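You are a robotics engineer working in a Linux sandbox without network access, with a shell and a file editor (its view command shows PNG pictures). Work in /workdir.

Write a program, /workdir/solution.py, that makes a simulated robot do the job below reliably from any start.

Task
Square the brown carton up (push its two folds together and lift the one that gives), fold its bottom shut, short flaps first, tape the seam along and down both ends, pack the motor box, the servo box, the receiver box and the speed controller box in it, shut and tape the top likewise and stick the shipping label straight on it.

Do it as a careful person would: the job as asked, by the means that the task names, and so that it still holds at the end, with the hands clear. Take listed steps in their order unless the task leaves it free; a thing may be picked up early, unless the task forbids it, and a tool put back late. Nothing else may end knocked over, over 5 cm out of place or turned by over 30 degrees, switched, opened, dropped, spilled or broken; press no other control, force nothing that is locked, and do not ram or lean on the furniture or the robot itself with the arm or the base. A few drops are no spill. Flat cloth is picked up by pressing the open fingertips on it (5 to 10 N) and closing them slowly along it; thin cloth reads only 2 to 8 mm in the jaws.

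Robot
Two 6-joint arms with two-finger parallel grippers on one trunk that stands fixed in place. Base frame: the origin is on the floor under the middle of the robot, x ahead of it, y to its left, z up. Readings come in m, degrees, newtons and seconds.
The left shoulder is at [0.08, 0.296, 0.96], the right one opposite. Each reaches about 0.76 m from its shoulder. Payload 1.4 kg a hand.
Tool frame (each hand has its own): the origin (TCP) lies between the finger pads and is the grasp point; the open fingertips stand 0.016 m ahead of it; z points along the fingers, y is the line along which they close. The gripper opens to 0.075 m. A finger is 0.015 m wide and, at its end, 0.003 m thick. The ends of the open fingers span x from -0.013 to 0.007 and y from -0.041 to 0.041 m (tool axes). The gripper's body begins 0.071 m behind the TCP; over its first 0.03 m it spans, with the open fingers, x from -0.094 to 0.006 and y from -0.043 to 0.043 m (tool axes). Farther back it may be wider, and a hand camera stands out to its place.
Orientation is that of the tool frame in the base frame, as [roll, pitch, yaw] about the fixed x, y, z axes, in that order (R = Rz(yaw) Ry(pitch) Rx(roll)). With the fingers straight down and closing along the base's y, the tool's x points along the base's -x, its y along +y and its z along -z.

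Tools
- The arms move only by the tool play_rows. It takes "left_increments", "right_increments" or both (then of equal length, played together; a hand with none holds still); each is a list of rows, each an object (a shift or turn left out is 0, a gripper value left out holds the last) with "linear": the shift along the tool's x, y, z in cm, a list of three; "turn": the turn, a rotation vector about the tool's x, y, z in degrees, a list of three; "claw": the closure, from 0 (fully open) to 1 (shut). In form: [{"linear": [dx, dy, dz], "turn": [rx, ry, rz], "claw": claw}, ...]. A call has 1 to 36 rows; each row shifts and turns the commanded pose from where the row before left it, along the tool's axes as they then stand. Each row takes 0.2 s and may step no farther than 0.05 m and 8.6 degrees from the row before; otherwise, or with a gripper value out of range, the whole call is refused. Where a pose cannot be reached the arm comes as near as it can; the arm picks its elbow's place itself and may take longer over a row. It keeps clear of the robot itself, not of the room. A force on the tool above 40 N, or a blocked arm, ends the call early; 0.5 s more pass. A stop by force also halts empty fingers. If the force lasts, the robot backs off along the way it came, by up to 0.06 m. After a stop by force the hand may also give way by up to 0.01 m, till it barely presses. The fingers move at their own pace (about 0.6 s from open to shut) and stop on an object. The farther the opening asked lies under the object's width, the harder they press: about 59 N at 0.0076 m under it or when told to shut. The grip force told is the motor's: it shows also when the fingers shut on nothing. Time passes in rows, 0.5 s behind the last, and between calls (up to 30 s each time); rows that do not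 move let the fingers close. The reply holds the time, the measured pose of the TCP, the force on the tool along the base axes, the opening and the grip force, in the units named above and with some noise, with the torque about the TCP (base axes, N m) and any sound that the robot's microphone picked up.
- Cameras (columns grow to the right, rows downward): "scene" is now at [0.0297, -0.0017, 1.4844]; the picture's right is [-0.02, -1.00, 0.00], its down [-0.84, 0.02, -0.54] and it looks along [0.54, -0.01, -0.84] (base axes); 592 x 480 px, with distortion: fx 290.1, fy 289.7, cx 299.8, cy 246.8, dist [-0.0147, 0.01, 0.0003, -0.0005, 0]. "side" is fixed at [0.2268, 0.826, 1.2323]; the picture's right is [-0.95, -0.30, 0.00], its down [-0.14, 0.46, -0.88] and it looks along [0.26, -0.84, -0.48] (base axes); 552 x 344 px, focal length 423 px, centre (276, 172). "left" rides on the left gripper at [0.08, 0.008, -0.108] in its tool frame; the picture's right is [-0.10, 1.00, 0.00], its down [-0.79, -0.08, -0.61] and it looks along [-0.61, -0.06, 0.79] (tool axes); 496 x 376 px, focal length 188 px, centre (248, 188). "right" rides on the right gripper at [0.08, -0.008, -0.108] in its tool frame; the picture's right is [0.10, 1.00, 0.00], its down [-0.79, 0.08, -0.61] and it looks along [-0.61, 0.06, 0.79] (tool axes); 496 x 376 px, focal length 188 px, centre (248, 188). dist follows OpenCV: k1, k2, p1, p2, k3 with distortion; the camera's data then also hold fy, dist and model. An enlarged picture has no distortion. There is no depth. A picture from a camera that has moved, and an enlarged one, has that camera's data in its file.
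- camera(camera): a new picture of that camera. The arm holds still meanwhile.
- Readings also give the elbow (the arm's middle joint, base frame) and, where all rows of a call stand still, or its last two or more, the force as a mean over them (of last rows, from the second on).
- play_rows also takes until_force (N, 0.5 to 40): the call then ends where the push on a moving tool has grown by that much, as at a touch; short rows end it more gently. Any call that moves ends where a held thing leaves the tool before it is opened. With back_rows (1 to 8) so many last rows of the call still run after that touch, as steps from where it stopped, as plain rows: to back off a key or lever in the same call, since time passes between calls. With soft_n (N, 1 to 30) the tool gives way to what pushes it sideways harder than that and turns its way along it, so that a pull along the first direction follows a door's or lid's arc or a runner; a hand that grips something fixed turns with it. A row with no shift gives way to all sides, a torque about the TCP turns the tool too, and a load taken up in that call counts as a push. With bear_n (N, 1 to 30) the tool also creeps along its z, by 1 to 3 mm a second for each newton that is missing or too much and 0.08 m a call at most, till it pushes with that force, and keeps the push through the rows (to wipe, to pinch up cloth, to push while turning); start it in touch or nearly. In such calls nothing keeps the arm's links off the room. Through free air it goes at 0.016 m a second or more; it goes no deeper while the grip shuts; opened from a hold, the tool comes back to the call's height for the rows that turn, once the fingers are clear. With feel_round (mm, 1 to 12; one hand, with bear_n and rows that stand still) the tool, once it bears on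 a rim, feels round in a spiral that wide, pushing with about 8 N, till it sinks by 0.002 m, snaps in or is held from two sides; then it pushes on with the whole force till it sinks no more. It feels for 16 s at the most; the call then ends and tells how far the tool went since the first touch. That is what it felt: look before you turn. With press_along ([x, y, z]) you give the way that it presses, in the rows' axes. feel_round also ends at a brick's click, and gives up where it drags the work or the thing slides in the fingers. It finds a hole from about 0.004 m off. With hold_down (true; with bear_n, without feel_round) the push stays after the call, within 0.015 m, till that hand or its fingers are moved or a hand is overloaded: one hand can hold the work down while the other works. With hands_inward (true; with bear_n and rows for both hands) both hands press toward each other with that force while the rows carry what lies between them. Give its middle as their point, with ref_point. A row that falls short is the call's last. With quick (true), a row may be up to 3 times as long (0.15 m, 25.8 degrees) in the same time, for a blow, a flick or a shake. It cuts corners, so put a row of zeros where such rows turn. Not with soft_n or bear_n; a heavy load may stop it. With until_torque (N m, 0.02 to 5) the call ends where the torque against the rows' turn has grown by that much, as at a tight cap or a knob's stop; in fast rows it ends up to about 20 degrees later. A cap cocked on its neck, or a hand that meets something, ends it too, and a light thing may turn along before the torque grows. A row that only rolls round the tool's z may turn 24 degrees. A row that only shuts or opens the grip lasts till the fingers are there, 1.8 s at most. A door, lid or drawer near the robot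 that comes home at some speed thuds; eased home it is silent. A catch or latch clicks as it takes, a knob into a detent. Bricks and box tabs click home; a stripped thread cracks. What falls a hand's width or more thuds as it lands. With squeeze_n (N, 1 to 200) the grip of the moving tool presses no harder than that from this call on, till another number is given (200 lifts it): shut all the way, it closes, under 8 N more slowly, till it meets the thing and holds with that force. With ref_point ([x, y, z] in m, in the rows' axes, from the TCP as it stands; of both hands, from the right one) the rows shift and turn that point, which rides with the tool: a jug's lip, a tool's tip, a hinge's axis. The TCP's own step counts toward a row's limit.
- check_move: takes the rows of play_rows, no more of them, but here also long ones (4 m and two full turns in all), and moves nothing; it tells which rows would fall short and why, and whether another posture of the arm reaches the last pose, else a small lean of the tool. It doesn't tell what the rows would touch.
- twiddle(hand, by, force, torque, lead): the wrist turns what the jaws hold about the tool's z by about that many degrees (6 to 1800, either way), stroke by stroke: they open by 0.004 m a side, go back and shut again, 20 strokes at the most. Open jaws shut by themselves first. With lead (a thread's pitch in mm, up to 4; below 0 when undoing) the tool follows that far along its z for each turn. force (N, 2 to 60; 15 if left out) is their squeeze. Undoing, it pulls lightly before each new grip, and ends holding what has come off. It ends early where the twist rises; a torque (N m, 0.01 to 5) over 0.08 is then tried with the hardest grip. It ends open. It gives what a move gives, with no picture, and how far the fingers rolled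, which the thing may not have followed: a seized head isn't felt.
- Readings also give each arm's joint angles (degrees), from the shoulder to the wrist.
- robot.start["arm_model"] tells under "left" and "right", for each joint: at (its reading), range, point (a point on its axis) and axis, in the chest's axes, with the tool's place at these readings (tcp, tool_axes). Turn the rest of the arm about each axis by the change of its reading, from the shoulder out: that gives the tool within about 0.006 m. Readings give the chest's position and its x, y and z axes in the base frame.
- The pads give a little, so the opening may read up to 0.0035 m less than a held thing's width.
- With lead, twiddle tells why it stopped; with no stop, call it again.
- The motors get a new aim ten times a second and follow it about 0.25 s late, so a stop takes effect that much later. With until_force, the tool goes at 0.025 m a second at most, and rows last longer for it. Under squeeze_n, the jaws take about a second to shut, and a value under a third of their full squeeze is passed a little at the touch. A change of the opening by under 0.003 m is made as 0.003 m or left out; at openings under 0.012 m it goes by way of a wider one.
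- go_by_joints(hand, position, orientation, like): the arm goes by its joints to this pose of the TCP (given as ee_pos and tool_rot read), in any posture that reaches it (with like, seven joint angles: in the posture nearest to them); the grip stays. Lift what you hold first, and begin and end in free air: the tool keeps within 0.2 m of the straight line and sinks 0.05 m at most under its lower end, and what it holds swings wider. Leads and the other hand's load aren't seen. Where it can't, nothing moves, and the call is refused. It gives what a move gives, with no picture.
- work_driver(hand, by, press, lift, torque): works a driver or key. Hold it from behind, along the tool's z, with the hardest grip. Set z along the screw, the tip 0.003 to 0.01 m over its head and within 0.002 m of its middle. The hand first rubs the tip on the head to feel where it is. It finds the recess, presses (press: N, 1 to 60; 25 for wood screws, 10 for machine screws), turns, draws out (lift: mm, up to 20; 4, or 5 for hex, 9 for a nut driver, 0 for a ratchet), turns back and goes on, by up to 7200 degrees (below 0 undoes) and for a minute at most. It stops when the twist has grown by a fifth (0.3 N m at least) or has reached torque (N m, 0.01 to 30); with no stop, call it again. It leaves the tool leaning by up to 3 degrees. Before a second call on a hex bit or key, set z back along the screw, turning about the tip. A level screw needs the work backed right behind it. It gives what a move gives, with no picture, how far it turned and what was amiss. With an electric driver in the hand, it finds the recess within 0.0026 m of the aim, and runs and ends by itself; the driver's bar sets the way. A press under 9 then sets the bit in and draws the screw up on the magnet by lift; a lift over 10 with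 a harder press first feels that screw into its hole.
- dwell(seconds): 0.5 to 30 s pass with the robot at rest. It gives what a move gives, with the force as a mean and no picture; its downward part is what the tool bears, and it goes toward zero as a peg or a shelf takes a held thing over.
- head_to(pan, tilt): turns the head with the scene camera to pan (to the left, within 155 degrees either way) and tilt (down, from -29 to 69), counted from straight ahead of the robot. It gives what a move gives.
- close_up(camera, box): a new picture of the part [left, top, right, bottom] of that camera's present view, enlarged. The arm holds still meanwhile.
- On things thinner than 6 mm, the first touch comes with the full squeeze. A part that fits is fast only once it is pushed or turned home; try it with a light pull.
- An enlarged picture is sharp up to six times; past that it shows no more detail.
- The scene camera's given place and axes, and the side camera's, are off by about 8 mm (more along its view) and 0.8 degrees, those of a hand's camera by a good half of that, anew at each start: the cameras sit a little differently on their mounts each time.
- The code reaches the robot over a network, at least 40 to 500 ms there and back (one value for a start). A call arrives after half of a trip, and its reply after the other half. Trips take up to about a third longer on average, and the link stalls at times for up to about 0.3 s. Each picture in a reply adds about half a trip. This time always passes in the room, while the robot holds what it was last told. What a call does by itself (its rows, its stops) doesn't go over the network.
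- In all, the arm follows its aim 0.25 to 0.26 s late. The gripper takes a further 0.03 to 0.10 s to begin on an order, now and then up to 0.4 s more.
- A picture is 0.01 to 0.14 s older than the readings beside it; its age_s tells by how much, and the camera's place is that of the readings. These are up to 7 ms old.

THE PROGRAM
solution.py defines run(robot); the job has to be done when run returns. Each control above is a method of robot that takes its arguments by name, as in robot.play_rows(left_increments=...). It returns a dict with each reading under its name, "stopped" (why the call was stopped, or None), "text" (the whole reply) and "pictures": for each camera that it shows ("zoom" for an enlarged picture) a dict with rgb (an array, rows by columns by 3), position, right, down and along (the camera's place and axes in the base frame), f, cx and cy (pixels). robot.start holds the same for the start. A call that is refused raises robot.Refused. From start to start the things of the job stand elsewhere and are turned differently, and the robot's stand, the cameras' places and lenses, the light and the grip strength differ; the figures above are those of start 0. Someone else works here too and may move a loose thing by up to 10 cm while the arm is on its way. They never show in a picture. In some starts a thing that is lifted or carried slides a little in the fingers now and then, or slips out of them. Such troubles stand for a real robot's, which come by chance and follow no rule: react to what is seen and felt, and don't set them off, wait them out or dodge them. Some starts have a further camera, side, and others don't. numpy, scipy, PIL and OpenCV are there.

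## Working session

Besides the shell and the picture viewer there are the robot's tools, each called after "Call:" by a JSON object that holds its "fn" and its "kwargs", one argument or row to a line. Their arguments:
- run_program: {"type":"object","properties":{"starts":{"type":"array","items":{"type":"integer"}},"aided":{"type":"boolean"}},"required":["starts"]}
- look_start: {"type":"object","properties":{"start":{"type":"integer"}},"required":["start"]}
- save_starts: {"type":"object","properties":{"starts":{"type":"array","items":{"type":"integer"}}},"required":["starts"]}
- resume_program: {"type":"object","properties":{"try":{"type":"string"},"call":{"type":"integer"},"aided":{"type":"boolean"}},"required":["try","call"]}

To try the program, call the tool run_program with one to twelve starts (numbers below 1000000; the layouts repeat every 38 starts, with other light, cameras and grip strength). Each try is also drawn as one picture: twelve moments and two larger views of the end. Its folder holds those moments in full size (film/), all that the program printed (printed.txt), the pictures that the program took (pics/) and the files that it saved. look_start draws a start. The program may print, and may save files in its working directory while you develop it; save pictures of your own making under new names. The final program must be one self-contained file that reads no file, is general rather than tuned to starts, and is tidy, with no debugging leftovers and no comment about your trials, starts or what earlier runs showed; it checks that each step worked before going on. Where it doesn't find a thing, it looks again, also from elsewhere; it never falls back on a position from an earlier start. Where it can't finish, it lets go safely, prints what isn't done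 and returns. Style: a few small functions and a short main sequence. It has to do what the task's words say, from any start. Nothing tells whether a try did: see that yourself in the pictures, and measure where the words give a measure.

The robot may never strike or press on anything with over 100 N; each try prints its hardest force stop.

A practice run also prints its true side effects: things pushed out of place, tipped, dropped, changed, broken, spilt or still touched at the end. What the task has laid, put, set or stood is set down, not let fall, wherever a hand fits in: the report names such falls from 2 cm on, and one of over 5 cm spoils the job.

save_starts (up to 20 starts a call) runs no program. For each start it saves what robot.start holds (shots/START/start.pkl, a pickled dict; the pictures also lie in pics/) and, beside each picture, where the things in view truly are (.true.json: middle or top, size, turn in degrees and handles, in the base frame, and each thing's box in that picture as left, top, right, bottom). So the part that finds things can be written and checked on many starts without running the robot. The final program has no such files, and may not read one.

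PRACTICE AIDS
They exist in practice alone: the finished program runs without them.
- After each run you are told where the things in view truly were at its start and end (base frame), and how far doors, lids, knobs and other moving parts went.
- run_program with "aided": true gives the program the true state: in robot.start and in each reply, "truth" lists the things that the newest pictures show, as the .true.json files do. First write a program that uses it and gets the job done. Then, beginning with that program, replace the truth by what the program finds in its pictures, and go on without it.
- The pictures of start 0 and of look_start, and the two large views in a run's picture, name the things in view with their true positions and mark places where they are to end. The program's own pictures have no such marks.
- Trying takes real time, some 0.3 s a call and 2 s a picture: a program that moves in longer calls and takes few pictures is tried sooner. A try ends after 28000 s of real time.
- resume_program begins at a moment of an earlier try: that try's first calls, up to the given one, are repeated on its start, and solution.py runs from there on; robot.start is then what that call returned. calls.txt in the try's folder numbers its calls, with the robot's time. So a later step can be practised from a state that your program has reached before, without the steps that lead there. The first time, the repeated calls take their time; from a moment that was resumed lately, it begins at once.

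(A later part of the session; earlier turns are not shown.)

```bash
cd /workdir; cat src/boxes.py src/harness.py src/steps.py
```

```text
def back_off(rig):
    """Takes both hands away from whatever they touch."""
    for hand in HANDS:
        p, R = rig.pose(hand)
        ways = [(p + d, R) for d in (0.05 * unit(Z - R[:, 2]), 0.04 * Z, -0.04 * R[:, 2])]
        if rig.room(hand)(rig.joints(hand, (p, R)))[0] < 0.02:
            rig.move({hand: [max(ways, key=lambda pose: rig.ease(hand, [pose]))]}, step=0.015)


def persist(rig, done, act, what, tries=4):
    """Acts till a thing is seen to be done."""
    for attempt in range(tries + 1):
        try:
            if done():
                return
            if attempt < tries:
                act()
        except Trouble as trouble:
            print("Once more, since %s." % trouble)
            let_go(rig)
    raise Trouble(what)


def let_go(rig):
    """Backs off, and puts what a hand still holds back where it came from."""
    back_off(rig)
    for hand in list(rig.taken):
        if rig.gap(hand) > 0.005:
            set_down(rig, hand, rig.taken[hand])
        release(rig, hand, 0)


def must(rig, ways, **options):
    if not rig.move(ways, **options):
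        raise Trouble("a hand was stopped")


def box_grip(block, lean, along=0.0, tilt=0.0):
    middle, axes, half = block
    return at(middle + (half[2] - 0.015) * Z + along * axes[:, 0], axes @ rot(X, tilt) @ rot(Y, -lean) @ DOWN)


def box_balls(block):
    middle, axes, half = block
    return np.column_stack([middle + np.vstack([CUBE, CUBE * (0, 1, 1)]) * (half - 0.01) @ axes.T, np.full(16, 0.012)])


def grip_ease(rig, hand, name, block, *way):
    pose = box_grip(block, *way)
    return rig.ease(hand, [up(pose, 0.002), up(pose, 0.03), up(pose, 0.07)], 2 * block[2][1] + 0.02, [name, OTHER[hand]])


def best_grip(rig, hand, name, block, ways=None):
    """The easiest way (heading, lean, offset, tilt) for a hand to take a box, or None. A box taken askew turns in the jaws."""
    middle, axes, half = block
    skews = [0] if ways else [0, -14, 14, -28, 28]
    ways = ways or [(lean, along, tilt) for tilt in (0, -10, 10, -20, 20) for along in (0, 0.02 - half[0]) for lean in (0, 10, 20, 30, 40, 45, 50)]
    best, found = -9, None
    for way, skew, turn in itertools.product(ways, skews, (0, 180)):
        cost = way[0] / 400 - 10 * way[1] + abs(way[2]) / 40 + abs(skew) / 50
        if 1 - cost > best:
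            room = grip_ease(rig, hand, name, (middle, axes @ rot(Z, turn + skew), half), *way)
            if room > 0.001 and min(room / 0.007, 1) - cost > best:
                best, found = min(room / 0.007, 1) - cost, (heading(axes[:, 0]) + turn + skew, *way)
    return found


def take_box(rig, hand, name, yaw, *way):
    """Picks a box up, after a last look with the hand's own camera."""
    middle, axes, half = rig.seen[name]
    rig.travel(hand, up(box_grip((middle, rot(Z, yaw), half), *way), 0.07), opening=min(2 * half[1] + 0.024, OPEN))
    found = spot_box(rig.picture(hand, middle, 0.12), name, middle[2] - half[2])
    if found is None or np.linalg.norm(found[0] - middle) > 0.015:
        raise Trouble("the %s has been moved" % name)
    block = vec(*found[0][:2], middle[2]), rot(Z, yaw + wrap(heading(found[1][:, 0]) - heading(axes[:, 0]), 90)), half
    pose, held, balls = box_grip(block, *way), box_grip(block, *way[:2]), box_balls(block)
    pick_up(rig, hand, name, pose, np.column_stack([(balls[:, :3] - held[0]) @ held[1], balls[:, 3]]), 2 * half[1] - 0.001)
    must(rig, {hand: [up(pose, 0.06)]}, step=0.02)
    check_hold(rig, hand, name, *way[:2])


def check_hold(rig, hand, name, lean, along):
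    """Looks at the box in the fingers, and tells how far along its length it lies from where it should."""
    (p, R), half = rig.pose(hand), rig.seen[name][2]
    place, turn = box_grip((np.zeros(3), LEVEL, half), lean, along)
    axes = R @ turn.T
    slide = spot_slide(rig.picture(hand), name, (p - axes @ place, axes, half))
    if slide is None or abs(slide) > 0.013:
        raise Trouble("the %s lies badly in the fingers" % name)
    return slide


def release(rig, hand, by):
    rig.weight[hand], rig.load[hand] = (0.0, TIP), ()
    rig.taken.pop(hand, None)
    rig.grip(hand, min(rig.gap(hand) + by, OPEN))


def set_down(rig, hand, pose):
    rig.travel(hand, up(pose, 0.07), [up(pose, 0.03)])
    rig.settle({hand: up(pose, 0.03)})
    rig.move({hand: [up(rig.aim(hand), -0.03)]}, step=0.012)
    release(rig, hand, 0.016)
    rig.move({hand: [up(rig.aim(hand), 0.07)]}, step=0.025)


def pick_up(rig, hand, name, pose, balls, width):
    """Comes down on a thing from just over it, and grips it. balls: its shape in the tool's axes."""
    must(rig, {hand: [up(pose, 0.04)]})
    rig.settle({hand: up(pose, 0.04)})
    must(rig, {hand: [up(rig.aim(hand), -0.04)]}, step=0.012)
    rig.grip(hand, 0)
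    if abs(rig.gap(hand) - width) > 0.008:
        release(rig, hand, 0.02)
        raise Trouble("the %s is not in the fingers" % name)
    rig.things.pop(name, None)
    rig.load[hand], rig.taken[hand] = balls, pose


def free_spots(rig, hand, name, wish, suits):
    """Blocks where the hand can set a box down with room round it, and the lean that it needs, the nearest to a wish first."""
    half = rig.seen[name][2]
    others = [block for other, parts in rig.things.items() if other not in (name, "table") for block in parts]
    for spot in table_spots(rig, wish, 0.035):
        if clearance(np.r_[spot + 0.02 * Z, half[1]][None], others) > 0.02:
            pan = heading(spot - vec(0.06, 0.3 * SIDE[hand], 0))
            for turn in (0, -30, 30, -60, 60):
                block = spot + half[2] * Z, rot(Z, pan + turn), half
                if clearance(box_balls(block), others) > 0.02 and suits(block):
                    yield block


def shift_box(rig, name, wishes):
    """Moves a box on the table. wishes: a hand, where it would best put the box, and a test of the place, in the order preferred."""
    for (hand, wish, suits), ways in itertools.product(wishes, (None, [(40, 0.0, 0)])):
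        grip = best_grip(rig, hand, name, rig.seen[name], ways)
        for block in free_spots(rig, hand, name, wish, suits) if grip else ():
            if grip_ease(rig, hand, name, block, *grip[1:3]) > 0.001:
                park(rig, [OTHER[hand]])
                take_box(rig, hand, name, *grip)
                set_down(rig, hand, box_grip(block, *grip[1:3]))
                return note(rig, name, block)


def rolling_place(rig):
    return vec(max(0.405, rig.edges[0] + 0.085), 0.03)


def squaring_room(rig, x, but=()):
    """The room that the flat carton, with a hand at each fold, has at a place."""
    tips = min(rig.ease(hand, [pose], 0, ["table", "carton", OTHER[hand], *but]) for hand, pose in fold_tips(x, 0.02).items())
    fixed = rig.things["feeder"] + rig.things["tape gun"] + rig.things["card"]
    return min(tips, clearance(np.column_stack([flat_rim(x), np.zeros(len(flat_rim(x)))]), fixed))


def flat_goal(rig):
    """The values of the flat carton at the nearest place where it can be squared."""
    near = max(0.355, rig.edges[0] + 0.075)
    goals = [np.r_[x, y, 90, rig.carton[3:]] for x in np.arange(near, max(near, 0.42) + 0.001, 0.01) for y in np.arange(-0.08, 0.09, 0.01)]
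    return max(goals, key=lambda x: min(squaring_room(rig, x, BOXES), 0.022) - 0.02 * np.linalg.norm(x[:2] - rig.carton[:2]))


def flat_rim(x):
    grid = np.array(list(itertools.product(np.linspace(-0.18, 0.18, 10), np.linspace(-0.127, 0.127, 8), [0])))
    return vec(x[0], x[1], TABLE + 0.004) + grid @ rot(Z, x[2]).T


def work_space(rig):
    """Blocks that the carton and the hands need on the table."""
    goal = flat_goal(rig)
    way = [rig.carton + (goal - rig.carton) * t for t in np.linspace(0.25, 1, 4)]
    blocks = [(vec(*x[:2], TABLE), rot(Z, x[2]), vec(0.19, 0.135, 0.1)) for x in way]
    blocks.append((vec(goal[0] + 0.025, goal[1] - 0.215, TABLE), LEVEL, vec(0.095, 0.11, 0.1)))
    return blocks + [(vec(*place, TABLE), rot(Z, t), vec(0.175, 0.075, 0.1)) for t in (0, 45, 90, 135) for place in (rolling_place(rig), rig.station)]


def clear_table(rig):
    """Moves the boxes that are in the way, or that only the left hand reaches, to the right."""
    def in_reach(block, name, ways=None):
        return best_grip(rig, "right", name, block, ways or [(lean, 0.0, 0) for lean in (10, 30, 50)])

    def aside(block):
        return clearance(box_balls(block), space) > 0

    def astray():
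        park(rig)
        blocks = {name: find(rig, name) for name in BOXES}
        return [name for name, block in blocks.items() if not aside(block) or not best_grip(rig, "right", name, block)]

    def shift():
        for name in astray():
            if shift_box(rig, name, [("right", vec(0.36, -0.34), lambda block: aside(block) and in_reach(block, name)),
                                     ("left", vec(0.45, -0.2), lambda block: in_reach(block, name))]):
                return
    choose_station(rig)
    space = work_space(rig)
    persist(rig, lambda: not astray(), shift, "there is no room for the carton", 9)


# ---------------- development only ----------------
import pickle, glob, traceback, time, os
np.set_printoptions(precision=4, suppress=True, linewidth=200, legacy='1.25')
class H: calls = 0; album = []; truth = {}; fresh = {}; tag = ''; logs = {}; verbose = False; staged = 0; moves = []
import builtins
LOG = []
def print(*a):
    line = ' '.join(str(x) for x in a); LOG.append(line); open('log.txt', 'a').write(line + '\n')
    if globals().get('LOUD') or 'FAILED' in line or 'Once more' in line or 'Not done' in line: builtins.print(line[:300])
class Spy:
    def __init__(s, robot): s.robot, s.start, s.Refused = robot, robot.start, robot.Refused
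    def __getattr__(s, name):
        def call(**kw):
            H.calls += 1
            r = getattr(s.robot, name)(**kw)
            if r.get('pictures'):
                H.fresh = {t['name']: t for t in r.get('truth') or []}; H.truth.update(H.fresh)
            elif 'clock' in r:
                H.clock = r['clock']
                extra = [l[:130] for l in r['text'].split('\n') if l and not l.startswith(('left_', 'right_', 'chest', 'head', 'clock', 'left joints', 'right joints', 'stops so far', 'hardest press'))]
                if extra: print('   #%d' % H.calls, H.tag, *extra)
            return r
        return call
def say(*a): print('   #%d' % H.calls, *[np.round(x, 4) if isinstance(x, (float, np.ndarray)) else x for x in a])
_picture = Rig.picture
def picture(rig, camera, place=None, half=None):
    pic = _picture(rig, camera, place, half)
    H.album.append(dict(tag=H.tag, call=H.calls, camera=camera, truth=H.fresh, pic=dict(pic, rgb=cv2.imencode('.jpg', pic['rgb'][..., ::-1], [1, 97])[1], shown=cv2.imencode('.png', pic['shown'])[1])))
    return pic
Rig.picture = picture
def spy_on(name, report):
    f = globals()[name]
    def g(*a, **k):
        r = f(*a, **k); report(r, *a, **k); return r
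    globals()[name] = g
def r_note(r, rig, name, found):
    t = H.truth.get({'tape gun': 'red tape gun', 'label': 'shipping label'}.get(name, name))
    p = found[0] - (found[1] @ vec(0.1415, -0.0505, 0) if name == 'tape gun' else 0)
    if H.verbose or t and np.linalg.norm(p - t['centre']) > 0.005 and H.tag != 'calibrate':
        say('note', name, p, t and (1000 * (p - t['centre'])).round(), t and round(wrap(heading(found[1][:, 0]) - t['yaw'] - 90 * (name == 'label'), 180)))
spy_on('note', r_note)
spy_on('adjust', lambda r, rig, s, t: H.logs.update(sightings=[(h, q, dict(p, rgb=None, shown=None), g, u) for h, q, p, g, u in s], touches=t, error=rig.error, mount=rig.mount))
def true_carton(shear):
    T = {n[13:]: t for n, t in H.fresh.items() if n.startswith('brown carton')}
    if '' not in T: return None
    th = ([T[k]['now'] for k in ('left wall', 'right wall') if k in T] + [180 - T[k]['now'] for k in ('back wall',) if k in T] + [np.nan])[0]
    return T[''], th, [T.get('%s %s flap' % (w, e), {}).get('now', np.nan) for e in ('bottom', 'top') for w in ('front', 'back', 'right', 'left')]
def ints(v): return ' '.join('?' if np.isnan(a) else '%d' % round(a) for a in v)
def r_fit(r, rig, edges, reach, turn, free=(), rolls=None):
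    share, x, roll = r
    if reach == 0.01: return
    t = true_carton(x[3]); H.album[-1].update(expect=rig.carton.copy(), roll=rig.roll, fit=x, true=t, args=(reach, turn, free, rolls))
    if not H.verbose and H.tag in ('lay_straight',) and share > 0.08: return
    if reach == 0.11 and share > 0.025 and np.linalg.norm(x[:2] - rig.carton[:2]) < 0.008 and not H.verbose: return
    err = t and carton_panels(x, roll)[0, 0] - t[0]['centre']
    say('carton' if reach != 0.11 else 'stays?', 'r%d' % roll, ints(x[:4] * (1000, 1000, 1, 1)), '|', ints(x[[k for k, _ in free if k > 3]]), 's%.2f' % share,
        *(['err', ints(np.r_[1000 * err, wrap(x[2] - t[0]['yaw'], 180), x[3] - t[1]])] + (['flaps', ints(t[2])] if np.isfinite(t[2]).any() else []) if t else []))
_move = Rig.move
def move(rig, ways, **k):
    if H.staged and len(ways) == 2 and H.calls < globals().get('UNTIL', 9999) or H.staged == 2:
        for i in range(max(map(len, ways.values()))):
            ok = _move(rig, {h: [w[min(i, len(w) - 1)]] for h, w in ways.items()}, **k)
            say(i, *[x for h in ways for x in (h[0], ints(1000 * rig.tip(h) - (0, 0, 720)), 'F', ints(rig.force(h)))])
            if not ok: break
    else: ok = _move(rig, ways, **k)
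    H.moves.append((H.calls, H.tag, {h: (ways[h][-1], rig.pose(h), rig.force(h), rig.gap(h)) for h in ways}))
    return ok
Rig.move = move
spy_on('fit_carton', r_fit)
def snapshot(rig, k):
    pickle.dump(dict(step=k, calls=H.calls, rig={a: b for a, b in rig.__dict__.items() if a not in ('robot', 'reply', 'view')}, view=dict(rig.view, rgb=np.zeros(rig.view['rgb'].shape, bool)), truth=H.truth), open('snap%02d.pkl' % k, 'wb'))
def run(robot):
    spy = Spy(robot); first = 0
    if 'RESUME' in globals() and robot.start.get('clock', 9) > 5:
        if 'left_ee_pos' not in robot.start: robot.start.update(spy.dwell(seconds=0.5))
        snap = pickle.load(open(glob.glob('/workdir/runs/%03d_start%d/snap%02d.pkl' % RESUME)[0], 'rb'))
        rig = Rig(spy); rig.__dict__.update(snap['rig']); rig.view = snap['view']; first = snap['step']; H.calls += snap['calls']; H.truth = snap['truth']
        rig.things['bench'] = side_bench(*rig.edges[:2])
    else: rig = Rig(spy)
    try:
        for k, step in list(enumerate(STEPS))[first:globals().get('LAST', 99)]:
            H.tag = step.__name__; t0 = time.process_time(); step(rig); snapshot(rig, k + 1)
            print('== %d %s done: call %d, clock %d, cpu %d' % (k + 1, H.tag, H.calls, H.clock, time.process_time() - t0))
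    except Exception:
        print('FAILED in', H.tag, 'call', H.calls, ' | '.join(l.strip() for l in traceback.format_exc().split('\n')[-12:] if 'line' in l or 'Trouble' in l or 'Error' in l or 'Refused' in l).replace('File "/workdir/solution.py", ', ''))
    pickle.dump((H.album, dict(H.logs, moves=H.moves)), open('album.pkl', 'wb'))
def r_handle(r, pic, gun):
    t = H.truth.get('red tape gun'); G = t and rot(Z, t['yaw'])
    say('handle', r and ints(1000 * (r[0] - gun[0] + (r[1] - gun[1]) @ GUN_BLOCKS[1][0])), r and t and ('err', ints(1000 * (r[0] + r[1] @ GUN_BLOCKS[1][0] - t['centre'] - G @ (GUN_BLOCKS[1][0] + (0.1415, -0.0505, 0))) @ G), round(wrap(heading(r[1][:, 0]) - t['yaw']), 1)))
spy_on('spot_handle', r_handle)
def r_roll(r, rig, shift, *legs):
    if H.verbose or globals().get('ROLLS'):
        (p, R), (top, s, n) = rig.pose('left'), stance(rig, HINGE[rig.roll] + 0.002); q = p + R @ in_hand(np.zeros(3)) - top; G = R @ gun_grip((np.zeros(3), LEVEL))[1].T
        say('roller', legs[-1][-1], 'at', ints(1000 * vec(q @ s, q @ n, q[2])), 'al', round(np.degrees(np.arctan2(-G[:, 0] @ s, -G[2, 0]))), 'shift', ints(1000 * shift), 'gap', round(1000 * rig.gap('left')))
_roll = roll_tape
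def roll_tape(rig, shift, *legs):
    for leg in legs: _roll(rig, shift, leg); r_roll(None, rig, shift, leg)
def peek(rig):
    rig.picture("scene", stance(rig, HINGE[rig.roll])[0], 0.2); t = true_carton(90); top, s, n = stance(rig)
    if t: say('peek', ints(1000 * (vec(*t[0]['centre']) - carton_panels(rig.carton, rig.roll)[0, 0]) @ np.column_stack([s, n])), 'yaw', wrap(t[0]['yaw'] - rig.carton[2], 180).round(), 'flaps', ints(t[2]))


spy_on('spot_slide', lambda r, pic, name, block: (r is None or abs(r) > 0.005) and say('slide', name, r, name in H.fresh and ints(1000 * (vec(*H.fresh[name]['centre']) - block[0]) @ block[1])))
_bare = bare_spots
def bare_spots(rig, pic, line):
    r = _bare(rig, pic, line); H.album[-1]['line'] = line
    if r and r < 12: say('bare', r, 'of', len(line))
    return 0 if len(line) == 3 and not globals().get('FAR') else r
def r_picture(r, rig, camera, *a):
    t = H.fresh.get('red tape gun')
    if t and rig.weight['left'][0]:
        p, R = rig.pose('left'); say('gun in hand', ints(1000 * (vec(*t['centre']) - p) @ R))
_picture2 = Rig.picture
def picture2(rig, *a):
    r = _picture2(rig, *a); r_picture(r, rig, *a); return r
Rig.picture = picture2
def r_labelled(r, rig):
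    t = H.fresh.get('shipping label'); top, s, n = stance(rig)
    if r and t: say('label at', ints(1000 * (vec(*t['centre']) - top) @ np.column_stack([s, n])), t['centre'][2], 'turn', round(wrap(t['yaw'] - H.fresh['brown carton']['yaw'], 90), 1))
spy_on('labelled', r_labelled)


STEPS=[calibrate, clear_table, lay_straight, square_up, stand_up, fold_short_flaps, ready_gun, fold_long_flaps, tape_seam, turn_upright, spread_short_flaps, spread_long_flaps, pack, fold_short_flaps, fold_long_flaps, tape_seam, return_gun, label_carton]
```

```bash
cd /workdir; cat src/fold.py
```

```text
def stance(rig, height=TABLE):
    """The carton's middle at a height, the direction of its seam and the level direction to the right of that."""
    s = rot(Z, rig.carton[2]) @ X
    return vec(*rig.carton[:2], height), s, np.cross(s, Z)


def expect(rig, place=None, yaw=None, roll=None, angles={}):
    """Notes how the carton should stand after a move. angles: new values of shear and flaps by their index."""
    x = rig.carton.copy()
    x[:2], x[2] = x[:2] if place is None else place[:2], x[2] if yaw is None else yaw
    x[list(angles)] = list(angles.values())
    note_carton(rig, x, rig.roll if roll is None else roll)


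def come_to_carton(rig, poses, openings={}):
    """Takes both hands to poses near the carton, and makes sure that it is still there."""
    for hand in ("right", "left"):
        rig.travel(hand, poses[hand], opening=openings.get(hand, 0))
    before = rig.carton
    if follow_carton(rig, 0.11) > 0.012:
        raise Trouble("the carton has been moved")
    note_carton(rig, before, rig.roll)


def drag_flat(rig, goal):
    """Slides the flat carton toward a goal under two fingertips, as upright as the reach allows, lest they dig in."""
    start = rig.carton

    def tip(hand, part, height=0.0, force=0 * Z):
        x = start + part * (goal - start)
        place = vec(*x[:2], TABLE + 0.009 + height) + rot(Z, x[2] - start[2]) @ spots[hand]
        return loaded(hand, at(place, leaning(180 - splay * SIDE[hand], tilt, 0)), force)
    found = []
    for (splay, tilt), near, shift, turn in itertools.product(((0, 10), (0, 20), (20, 30), (45, 38)), (0, 0.03, 0.06), (0, -0.04, 0.04), (0, -20, 20)):
        spots = {hand: vec(-near, shift, 0) + 0.085 * SIDE[hand] * rot(Z, turn) @ Y for hand in HANDS}
        if (np.abs(np.array(list(spots.values())) @ rot(Z, start[2]))[:, :2] < (0.16, 0.11)).all():
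            room = 0.012
            for part in (0, 0.35, 0.7, 1):
                balls = [rig.balls(hand, rig.joints(hand, tip(hand, part)), 0) for hand in HANDS]
                room = min(room, clearance(balls[0], [], balls[1][0])[0] / 2, *[rig.ease(hand, [tip(hand, part), tip(hand, part, 0.04)], 0, ["table", "carton", OTHER[hand]]) for hand in HANDS])
                found += [(room + 0.01 * part - tilt / 9000 - near / 90, spots, splay, tilt, part)] * (part > 0)
    _, spots, splay, tilt, part = max(found, key=lambda f: f[0])
    come_to_carton(rig, {hand: tip(hand, 0, 0.04) for hand in HANDS})
    pull = {hand: 3 * unit(tip(hand, part)[0] - tip(hand, 0)[0] + 1e-6) - 8 * Z for hand in HANDS}
    ways = {hand: [tip(hand, 0, 0.008), tip(hand, 0, 0, -8 * Z), *[tip(hand, t * part, 0, pull[hand]) for t in np.linspace(0.1, 1, 7)],
                   tip(hand, part, 0, -4 * Z), tip(hand, part, 0.04)] for hand in HANDS}
    end = start + part * (goal - start)
    expect(rig, end, end[2])
    must(rig, ways, step=0.012)


def lay_straight(rig):
    def straight():
        x = find_carton(rig)
        return np.abs(x[:2] - goal[:2]).max() < 0.025 and abs(x[2] - 90) < 8 and squaring_room(rig, x) > 0.006
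    goal = flat_goal(rig)
    persist(rig, straight, lambda: drag_flat(rig, goal), "the flat carton does not come to lie straight", 6)


def fold_tips(x, off, height=0.0):
    """Poses of the shut fingertips so far outside the flat carton's two folds."""
    axes = rot(Z, x[2] - 90)
    return {hand: at(vec(*x[:2], TABLE + 0.002 + height) + SIDE[hand] * (0.18 + off) * axes[:, 1], axes @ rot(X, tilt) @ DOWN)
            for hand, tilt in (("left", -40), ("right", 53))}


def push_folds(rig, higher):
    """Pushes the two folds together, lifts the right one, and leads it on past square so that the creases take a set."""
    middle, s, n = stance(rig)
    level = rot(Z, rig.carton[2] - 90) @ DOWN
    off = {"left": 0.007, "right": 0.02}
    come_to_carton(rig, {hand: fold_tips(rig.carton, off[hand], 0.035)[hand] for hand in HANDS})
    must(rig, {hand: [fold_tips(rig.carton, off[hand], height)[hand] for height in (0.008, -0.004)] for hand in HANDS}, step=0.005)
    floor = {hand: rig.tip(hand)[2] + 0.00013 * rig.force(hand)[2] for hand in HANDS}
    anchor = vec(*rig.tip("left")[:2], floor["left"])

    def left(force):
        return loaded("left", at(anchor, rot(n, -40) @ level), -force * unit(0.6 * s + Z))

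    def right(angle, tilt, lift, force, beyond=0.0):
        place = anchor - (0.21 + 0.15 * cosd(angle) + beyond) * s + (0.15 * sind(angle) + floor["right"] - floor["left"] + lift) * Z
        return loaded("right", at(place, rot(n, tilt) @ level), force)

    def pushing(*steps):
        return {"left": [left(6 + 0.5 * push) for _, push, _, _ in steps],
                "right": [right(angle, tilt, lift, push * unit((0.21 + 0.15 * cosd(angle)) * s - (0.15 * sind(angle) + lift) * Z)) for angle, push, tilt, lift in steps]}
    # the fold gives only to a fingertip that meets it between its two layers
    lift = higher
    for beyond in (0.027, 0.019, 0.012, 0.005):
        must(rig, {"left": [left(8)], "right": [right(0, 53, lift, 0 * Z, beyond)]})
        lift += 0.8 * (floor["right"] + higher - rig.tip("right")[2])
    must(rig, {"right": [right(0, 53, lift, 0 * Z, -0.003)]}, step=0.004)
    expect(rig, middle + 0.07 * s, angles={3: 85})
    must(rig, pushing((2, 8, 53, 0.001), (2, 16, 53, 0.016), (5, 20, 55, 0.026), (15, 17, 55, 0.021), (30, 11, 55, 0.016), (45, 7, 55, 0.016)), step=0.008)
    if not rig.move(pushing((60, 5, 55, 0.011), (75, 4, 50, 0.006), (90, 4, 45, 0.001), (100, 4, 40, -0.002)), step=0.008, until_force=22):
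        rig.move({"right": [right(angle, 53, 0.016, 0 * Z) for angle in (60, 45, 30, 15)] + [right(0, 53, 0.01, 0 * Z, 0.03)]}, step=0.012)
        expect(rig, middle, angles={3: 2})
        raise Trouble("the fold has not given")
    must(rig, {"right": [right(100, 35, 0.002, 3 * s - 8 * Z, 0.006)]}, step=0.004)
    must(rig, {"left": [at(anchor + 0.02 * s + 0.03 * Z, rot(n, -40) @ level), at(anchor + 0.06 * s + 0.1 * Z, rot(n, -30) @ level)]})
    park(rig, ["left"])
    must(rig, {"right": [right(angle, 35, 0.002, 3 * s - 8 * Z, 0.006) for angle in (110, 120, 130, 142)]}, step=0.008)
    rig.reply = rig.robot.dwell(seconds=15)
    must(rig, {"right": [right(angle, 35, 0.005, -8 * Z, 0.006) for angle in range(140, 79, -10)] + [right(80, 35, 0.04, 0 * Z, 0.02)]}, step=0.012)


def rack(rig, last):
    """Leads the upper wall over to an angle under one fingertip, holds it there and lets it come back."""
    middle, s, _ = stance(rig)
    first = rig.carton[3]

    def top(angle, height=0.0, force=0 * Z):
        place = middle + (0.075 * cosd(first) - 0.06 - 0.15 * cosd(angle)) * s + (0.15 * sind(angle) + 0.007 + height) * Z
        return loaded("right", at(place, rot(-np.cross(Z, s), 20) @ rot(Z, rig.carton[2] - 90) @ DOWN), force)
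    rig.travel("right", top(first, 0.04), opening=0)
    must(rig, {"right": [top(angle, 0, 2 * np.sign(last - first) * s - 8 * Z) for angle in np.linspace(first, last, 9)]}, step=0.008)
    rig.reply = rig.robot.dwell(seconds=15)
    must(rig, {"right": [top(angle, 0.002, -8 * Z) for angle in np.linspace(last, 88, 8)] + [top(88, 0.04)]}, step=0.01)


def square_up(rig):
    heights, angles = itertools.cycle((0.006, 0.0045, 0.0075)), itertools.count(146, 4)

    def act():
        if rig.carton[3] < 8:
            lay_straight(rig)
            push_folds(rig, next(heights))
        else:
            rack(rig, min(next(angles), 160))
    persist(rig, lambda: find_carton(rig, [(3, np.arange(2, 110, 2))])[3] > 83, act, "the carton does not square up", 6)


def wall_tip(hand, place, yaw, off=0.0, force=0.0):
    """A shut fingertip at an end wall. The right hand turns along, or the finger's flank would meet the wall."""
    out, swing = SIDE[hand] * rot(Z, yaw) @ X, (yaw - 90) * (hand == "right")
    return loaded(hand, at(place + (0.1126 + off) * out, leaning(105 * SIDE[hand] + swing / 2, 45, 20 + swing)), -force * out)


def carry(rig, way, goal, roll):
    """Takes the carton by its end walls between two fingertips, on which it can turn, and leads them through places and yaws."""
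    def tips(*steps):
        return {hand: [up(wall_tip(hand, *where, off, force), max(off - 0.015, 0)) for where, off, force in steps] for hand in HANDS}
    # till its bottom is taped, the carton shears under a firm pinch
    pinch = 15 if rig.carton[4:6].min() > 85 else 8
    come_to_carton(rig, first_of(tips((way[0], 0.032, 0))))
    must(rig, tips((way[0], 0.012, 0), (way[0], -0.002, 0), (way[0], 0, pinch), (way[1], 0, pinch)), step=0.006)
    if np.linalg.norm(rig.tip("left") - rig.tip("right")) > 0.203:
        expect(rig, goal, way[-1][1], roll)
    else:
        way = way[:1] * 3
    must(rig, tips(*[(where, 0, pinch) for where in way[2:]], (way[-1], 0, 0), (way[-1], 0.025, 0)), step=0.012)


def slide_way(start, yaw, goal, goal_yaw):
    return [(start + (vec(*goal[:2], start[2]) - start) * t, yaw + (goal_yaw - yaw) * t) for t in np.linspace(0, 1, 7)]


def move_carton(rig, goal, yaw, slack=0.012, twist=4):
    """Slides and turns the standing carton to a place."""
    def there():
        x = find_carton(rig)
        return np.linalg.norm(x[:2] - goal) < slack and abs(x[2] - yaw) < twist

    def act():
        carry(rig, slide_way(stance(rig, HINGE[rig.roll] - 0.025)[0], rig.carton[2], goal, yaw), goal, rig.roll)
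    persist(rig, there, act, "the carton does not come to its place")


def tip_over(rig, goal):
    """Rolls the carton a quarter turn away from the robot, over its far edge, and slides it to a place."""
    near, high, depth, tall = {0: (0.037, 0.0935, 0.1265, 0.0785), 90: (0.055, 0.155, 0.0785, 0.1265), 180: (0.035, 0.0865, 0.0525, 0.0785)}[rig.roll]
    middle, s, n = stance(rig, TABLE + high)
    back, foot = near + depth, max(0.33, rig.edges[0] + 0.03)
    way = [(middle - near * n, rig.carton[2])]
    if abs(rig.carton[2] - 90) > 15:
        way = slide_way(*way[0], vec(foot + 0.01, goal[1]), 90)
    (start, yaw), balance = way[-1], np.degrees(np.arctan2(back, high))
    arc = [vec(foot + high * sind(t) - back * cosd(t), goal[1], TABLE + high * cosd(t) + back * sind(t))
           for t in np.r_[np.linspace(0, balance, 5)[1:], np.linspace(balance, 90, 5)[1:]]]
    way += [(vec(*(start + (arc[3] - start) * t)[:2], p[2]), yaw + (90 - yaw) * t) for t, p in zip(np.linspace(0.25, 1, 4), arc)]
    way += [(p, 90) for p in arc[4:]] + [(arc[-1] - 0.004 * Z, 90), (vec(goal[0] + high - tall, goal[1], arc[-1][2]), 90)]
    carry(rig, way, goal, rig.roll + 90)


def roll_to(rig, roll, goal):
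    def there():
        find_carton(rig, rolls=[roll - 90, roll])
        return rig.roll == roll
    persist(rig, there, lambda: tip_over(rig, goal), "the carton does not tip over", 3)


def stand_up(rig):
    roll_to(rig, 90, rolling_place(rig))
    move_carton(rig, rolling_place(rig), 90, 0.025, 10)


def flap_spot(hinge, inward, angle, radius, off):
    """A place so far along a flap that is folded in by an angle, and so far off its outer face."""
    return hinge + radius * (sind(angle) * inward + cosd(angle) * Z) + off * (sind(angle) * Z - cosd(angle) * inward)


def short_tips(rig, *steps):
    """Poses of both hands' open fingers at the short flaps. steps: angle, lean, radius and distance from the flap."""
    top, s, _ = stance(rig, HINGE[rig.roll] - 0.0035)
    return {hand: [at(flap_spot(top - 0.105 * inward, inward, angle, radius, off), frame(inward * sind(lean) - Z * cosd(lean), x=-inward))
                   for angle, lean, radius, off in steps] for hand in HANDS for inward in [-SIDE[hand] * s]}


def first_of(ways):
    return {hand: way[0] for hand, way in ways.items()}


def upper_flaps(rig, kind):
    """The indices of the upper pair of long (0) or short (2) flaps among the carton's values."""
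    return [(4 if rig.roll == 90 else 8) + kind + k for k in (0, 1)]


def flap_angles(rig, kind, low, high):
    return find_carton(rig, [(k, np.arange(low, high, 3.0)) for k in upper_flaps(rig, kind)])[upper_flaps(rig, kind)]


def expect_flaps(rig, kind, angle):
    expect(rig, angles=dict.fromkeys(upper_flaps(rig, kind), angle))


def fold_short_flaps(rig):
    """Folds both short flaps in, far past level, and holds them there till they stay about level."""
    def act():
        least = rig.carton[upper_flaps(rig, 2)].min()
        under = [(-80, 40, 0.115, 0.01), (-80, 40, 0.075, 0.01), (-70, 40, 0.065, 0.012)] if least < -25 else [(least, 40, 0.066, 0.03)]
        fold = [(angle, 40, 0.058, 0.006) for angle in (-45, -20, 0, 20, 45, 70, 90) if angle > least - 6]
        over = [(110, 40, 0.058), (125, 36, 0.055)] + ([(150, 28, 0.05), (158, 18, 0.05)] if rig.roll == 90 else [(140, 30, 0.05), (152, 24, 0.05)])
        come_to_carton(rig, first_of(short_tips(rig, *under)), {hand: OPEN for hand in HANDS})
        must(rig, short_tips(rig, *under, *fold[:1]), step=0.02)
        expect_flaps(rig, 2, 86)
        must(rig, short_tips(rig, *fold[1:]), step=0.013)
        must(rig, short_tips(rig, *[(*step, 0.006) for step in over]), step=0.015)
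        rig.reply = rig.robot.dwell(seconds=15)
        must(rig, short_tips(rig, *[(*step, 0.012) for step in over[::-1]], (90, 40, 0.058, 0.012), (65, 40, 0.058, 0.012), (30, 40, 0.07, 0.04)), step=0.02)
    persist(rig, lambda: flap_angles(rig, 2, -75, 110).min() > 72, act, "the short flaps do not stay down", 3)


def spread_short_flaps(rig):
    """Bends the short top flaps outward, so that a hand can get in."""
    def act():
        least = rig.carton[10:].max()
        inside = short_tips(rig, (least, 40, 0.058, -0.034))
        come_to_carton(rig, {hand: up(way[0], 0.035) for hand, way in inside.items()}, {hand: OPEN for hand in HANDS})
        steps = [(angle, 40, 0.058, off) for angle, off in ((0, -0.022), (-20, -0.014), (-40, -0.008), (-60, -0.005), (-80, -0.005), (-100, -0.005), (-112, -0.005))]
        must(rig, {hand: inside[hand] + way for hand, way in short_tips(rig, *[step for step in steps if step[0] < least + 10]).items()}, step=0.015)
        expect_flaps(rig, 2, -62)
        rig.reply = rig.robot.dwell(seconds=3)
        must(rig, short_tips(rig, *[(angle, 40, 0.058, -0.008) for angle in (-100, -80, -60)], (-55, 40, 0.058, -0.04)), step=0.02)
    persist(rig, lambda: flap_angles(rig, 2, -90, 30).max() < -48, act, "the top flaps do not stay open", 3)


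def spread_long_flaps(rig):
    """Bends the long top flaps a little outward, one hand against the other, so that the short ones will pass between them."""
    def tips(*steps):
        top, s, n = stance(rig, HINGE[rig.roll])
        return {hand: [at(flap_spot(top - 0.0768 * inward + 0.005 * along, inward, angle, radius, off), rot(Z, swing) @ frame(along * sind(40) - Z * cosd(40), x=-along))
                       for angle, radius, off in steps] for hand, inward, along, swing in (("left", -n, -s, 25), ("right", n, s, 0))}

    def act():
        come_to_carton(rig, first_of(tips((0, 0.11, -0.022))))
        must(rig, tips((0, 0.058, -0.022), *[(angle, 0.058, -0.005) for angle in (0, -15, -30, -44)]), step=0.01)
        expect_flaps(rig, 0, -18)
        rig.reply = rig.robot.dwell(seconds=3)
        must(rig, tips((-20, 0.058, -0.005), (0, 0.058, -0.01), (0, 0.11, -0.015)), step=0.015)
    persist(rig, lambda: flap_angles(rig, 0, -36, 20).max() < -7, act, "the long top flaps do not stay open", 3)


def long_tip(rig, hand, angle, radius=0.061, off=0.004, push=0.0, down=0.0):
    """A hand's aim at its long flap: the left with one open finger, the right with the shut ones."""
    top, s, n = stance(rig, HINGE[rig.roll])
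    inward, lean = SIDE[hand] * n, rot(Z, -120) @ s
    R = frame(n * sind(25) - Z * cosd(25), x=-s) if hand == "left" else frame(-lean * sind(55) - Z * cosd(55), x=lean)
    point = TIP + 0.039 * np.sign(R[:, 1] @ n) * (hand == "left") * Y
    return loaded(hand, at(flap_spot(top - 0.0768 * inward, inward, angle, radius, off), R, point), push * inward - down * Z, point)


def crease_long_flaps(rig):
    """Folds each long flap down while the other hand steadies the carton. They spring back about half way."""
    tip = functools.partial(long_tip, rig)
    arc = ((8, 3.5, 0), (24, 5.5, 1), (40, 5, 3), (58, 3, 4.5), (75, 1.5, 6))
    first = min(0, *rig.carton[upper_flaps(rig, 0)])
    come_to_carton(rig, {hand: tip(hand, first, 0.07, 0.038 + first / 2000) for hand in HANDS}, {"left": OPEN})
    must(rig, {hand: [tip(hand, first, radius, 0.02), tip(hand, 0, radius)] for hand, radius in (("left", 0.061), ("right", 0.028))}, step=0.02)
    expect_flaps(rig, 0, 55)
    must(rig, {"left": [tip("left", angle, push=push, down=down) for angle, push, down in arc] + [tip("left", 90, 0.066, down=10)],
               "right": [tip("right", 0, 0.028, push=push) for _, push, _ in arc] + [tip("right", 0, 0.028)]}, step=0.04)
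    must(rig, {"right": [tip("right", 0, 0.028, 0.012), tip("right", 0, off=0.012), tip("right", 0)]}, step=0.02)
    must(rig, {"right": [tip("right", angle, push=push, down=down) for angle, push, down in arc] + [tip("right", 90, 0.056, down=7)],
               "left": [tip("left", 90, 0.066, push=push, down=10) for _, push, _ in arc] + [tip("left", 90, 0.066, down=7)]}, step=0.04)
    rig.reply = rig.robot.dwell(seconds=10)
    must(rig, {hand: [up(rig.pose(hand), 0.075)] for hand in HANDS})


def fold_long_flaps(rig):
    move_carton(rig, rig.station, rig.seam)
    persist(rig, lambda: flap_angles(rig, 0, -30, 90).min() > 38, lambda: crease_long_flaps(rig), "the long flaps do not fold", 3)
```

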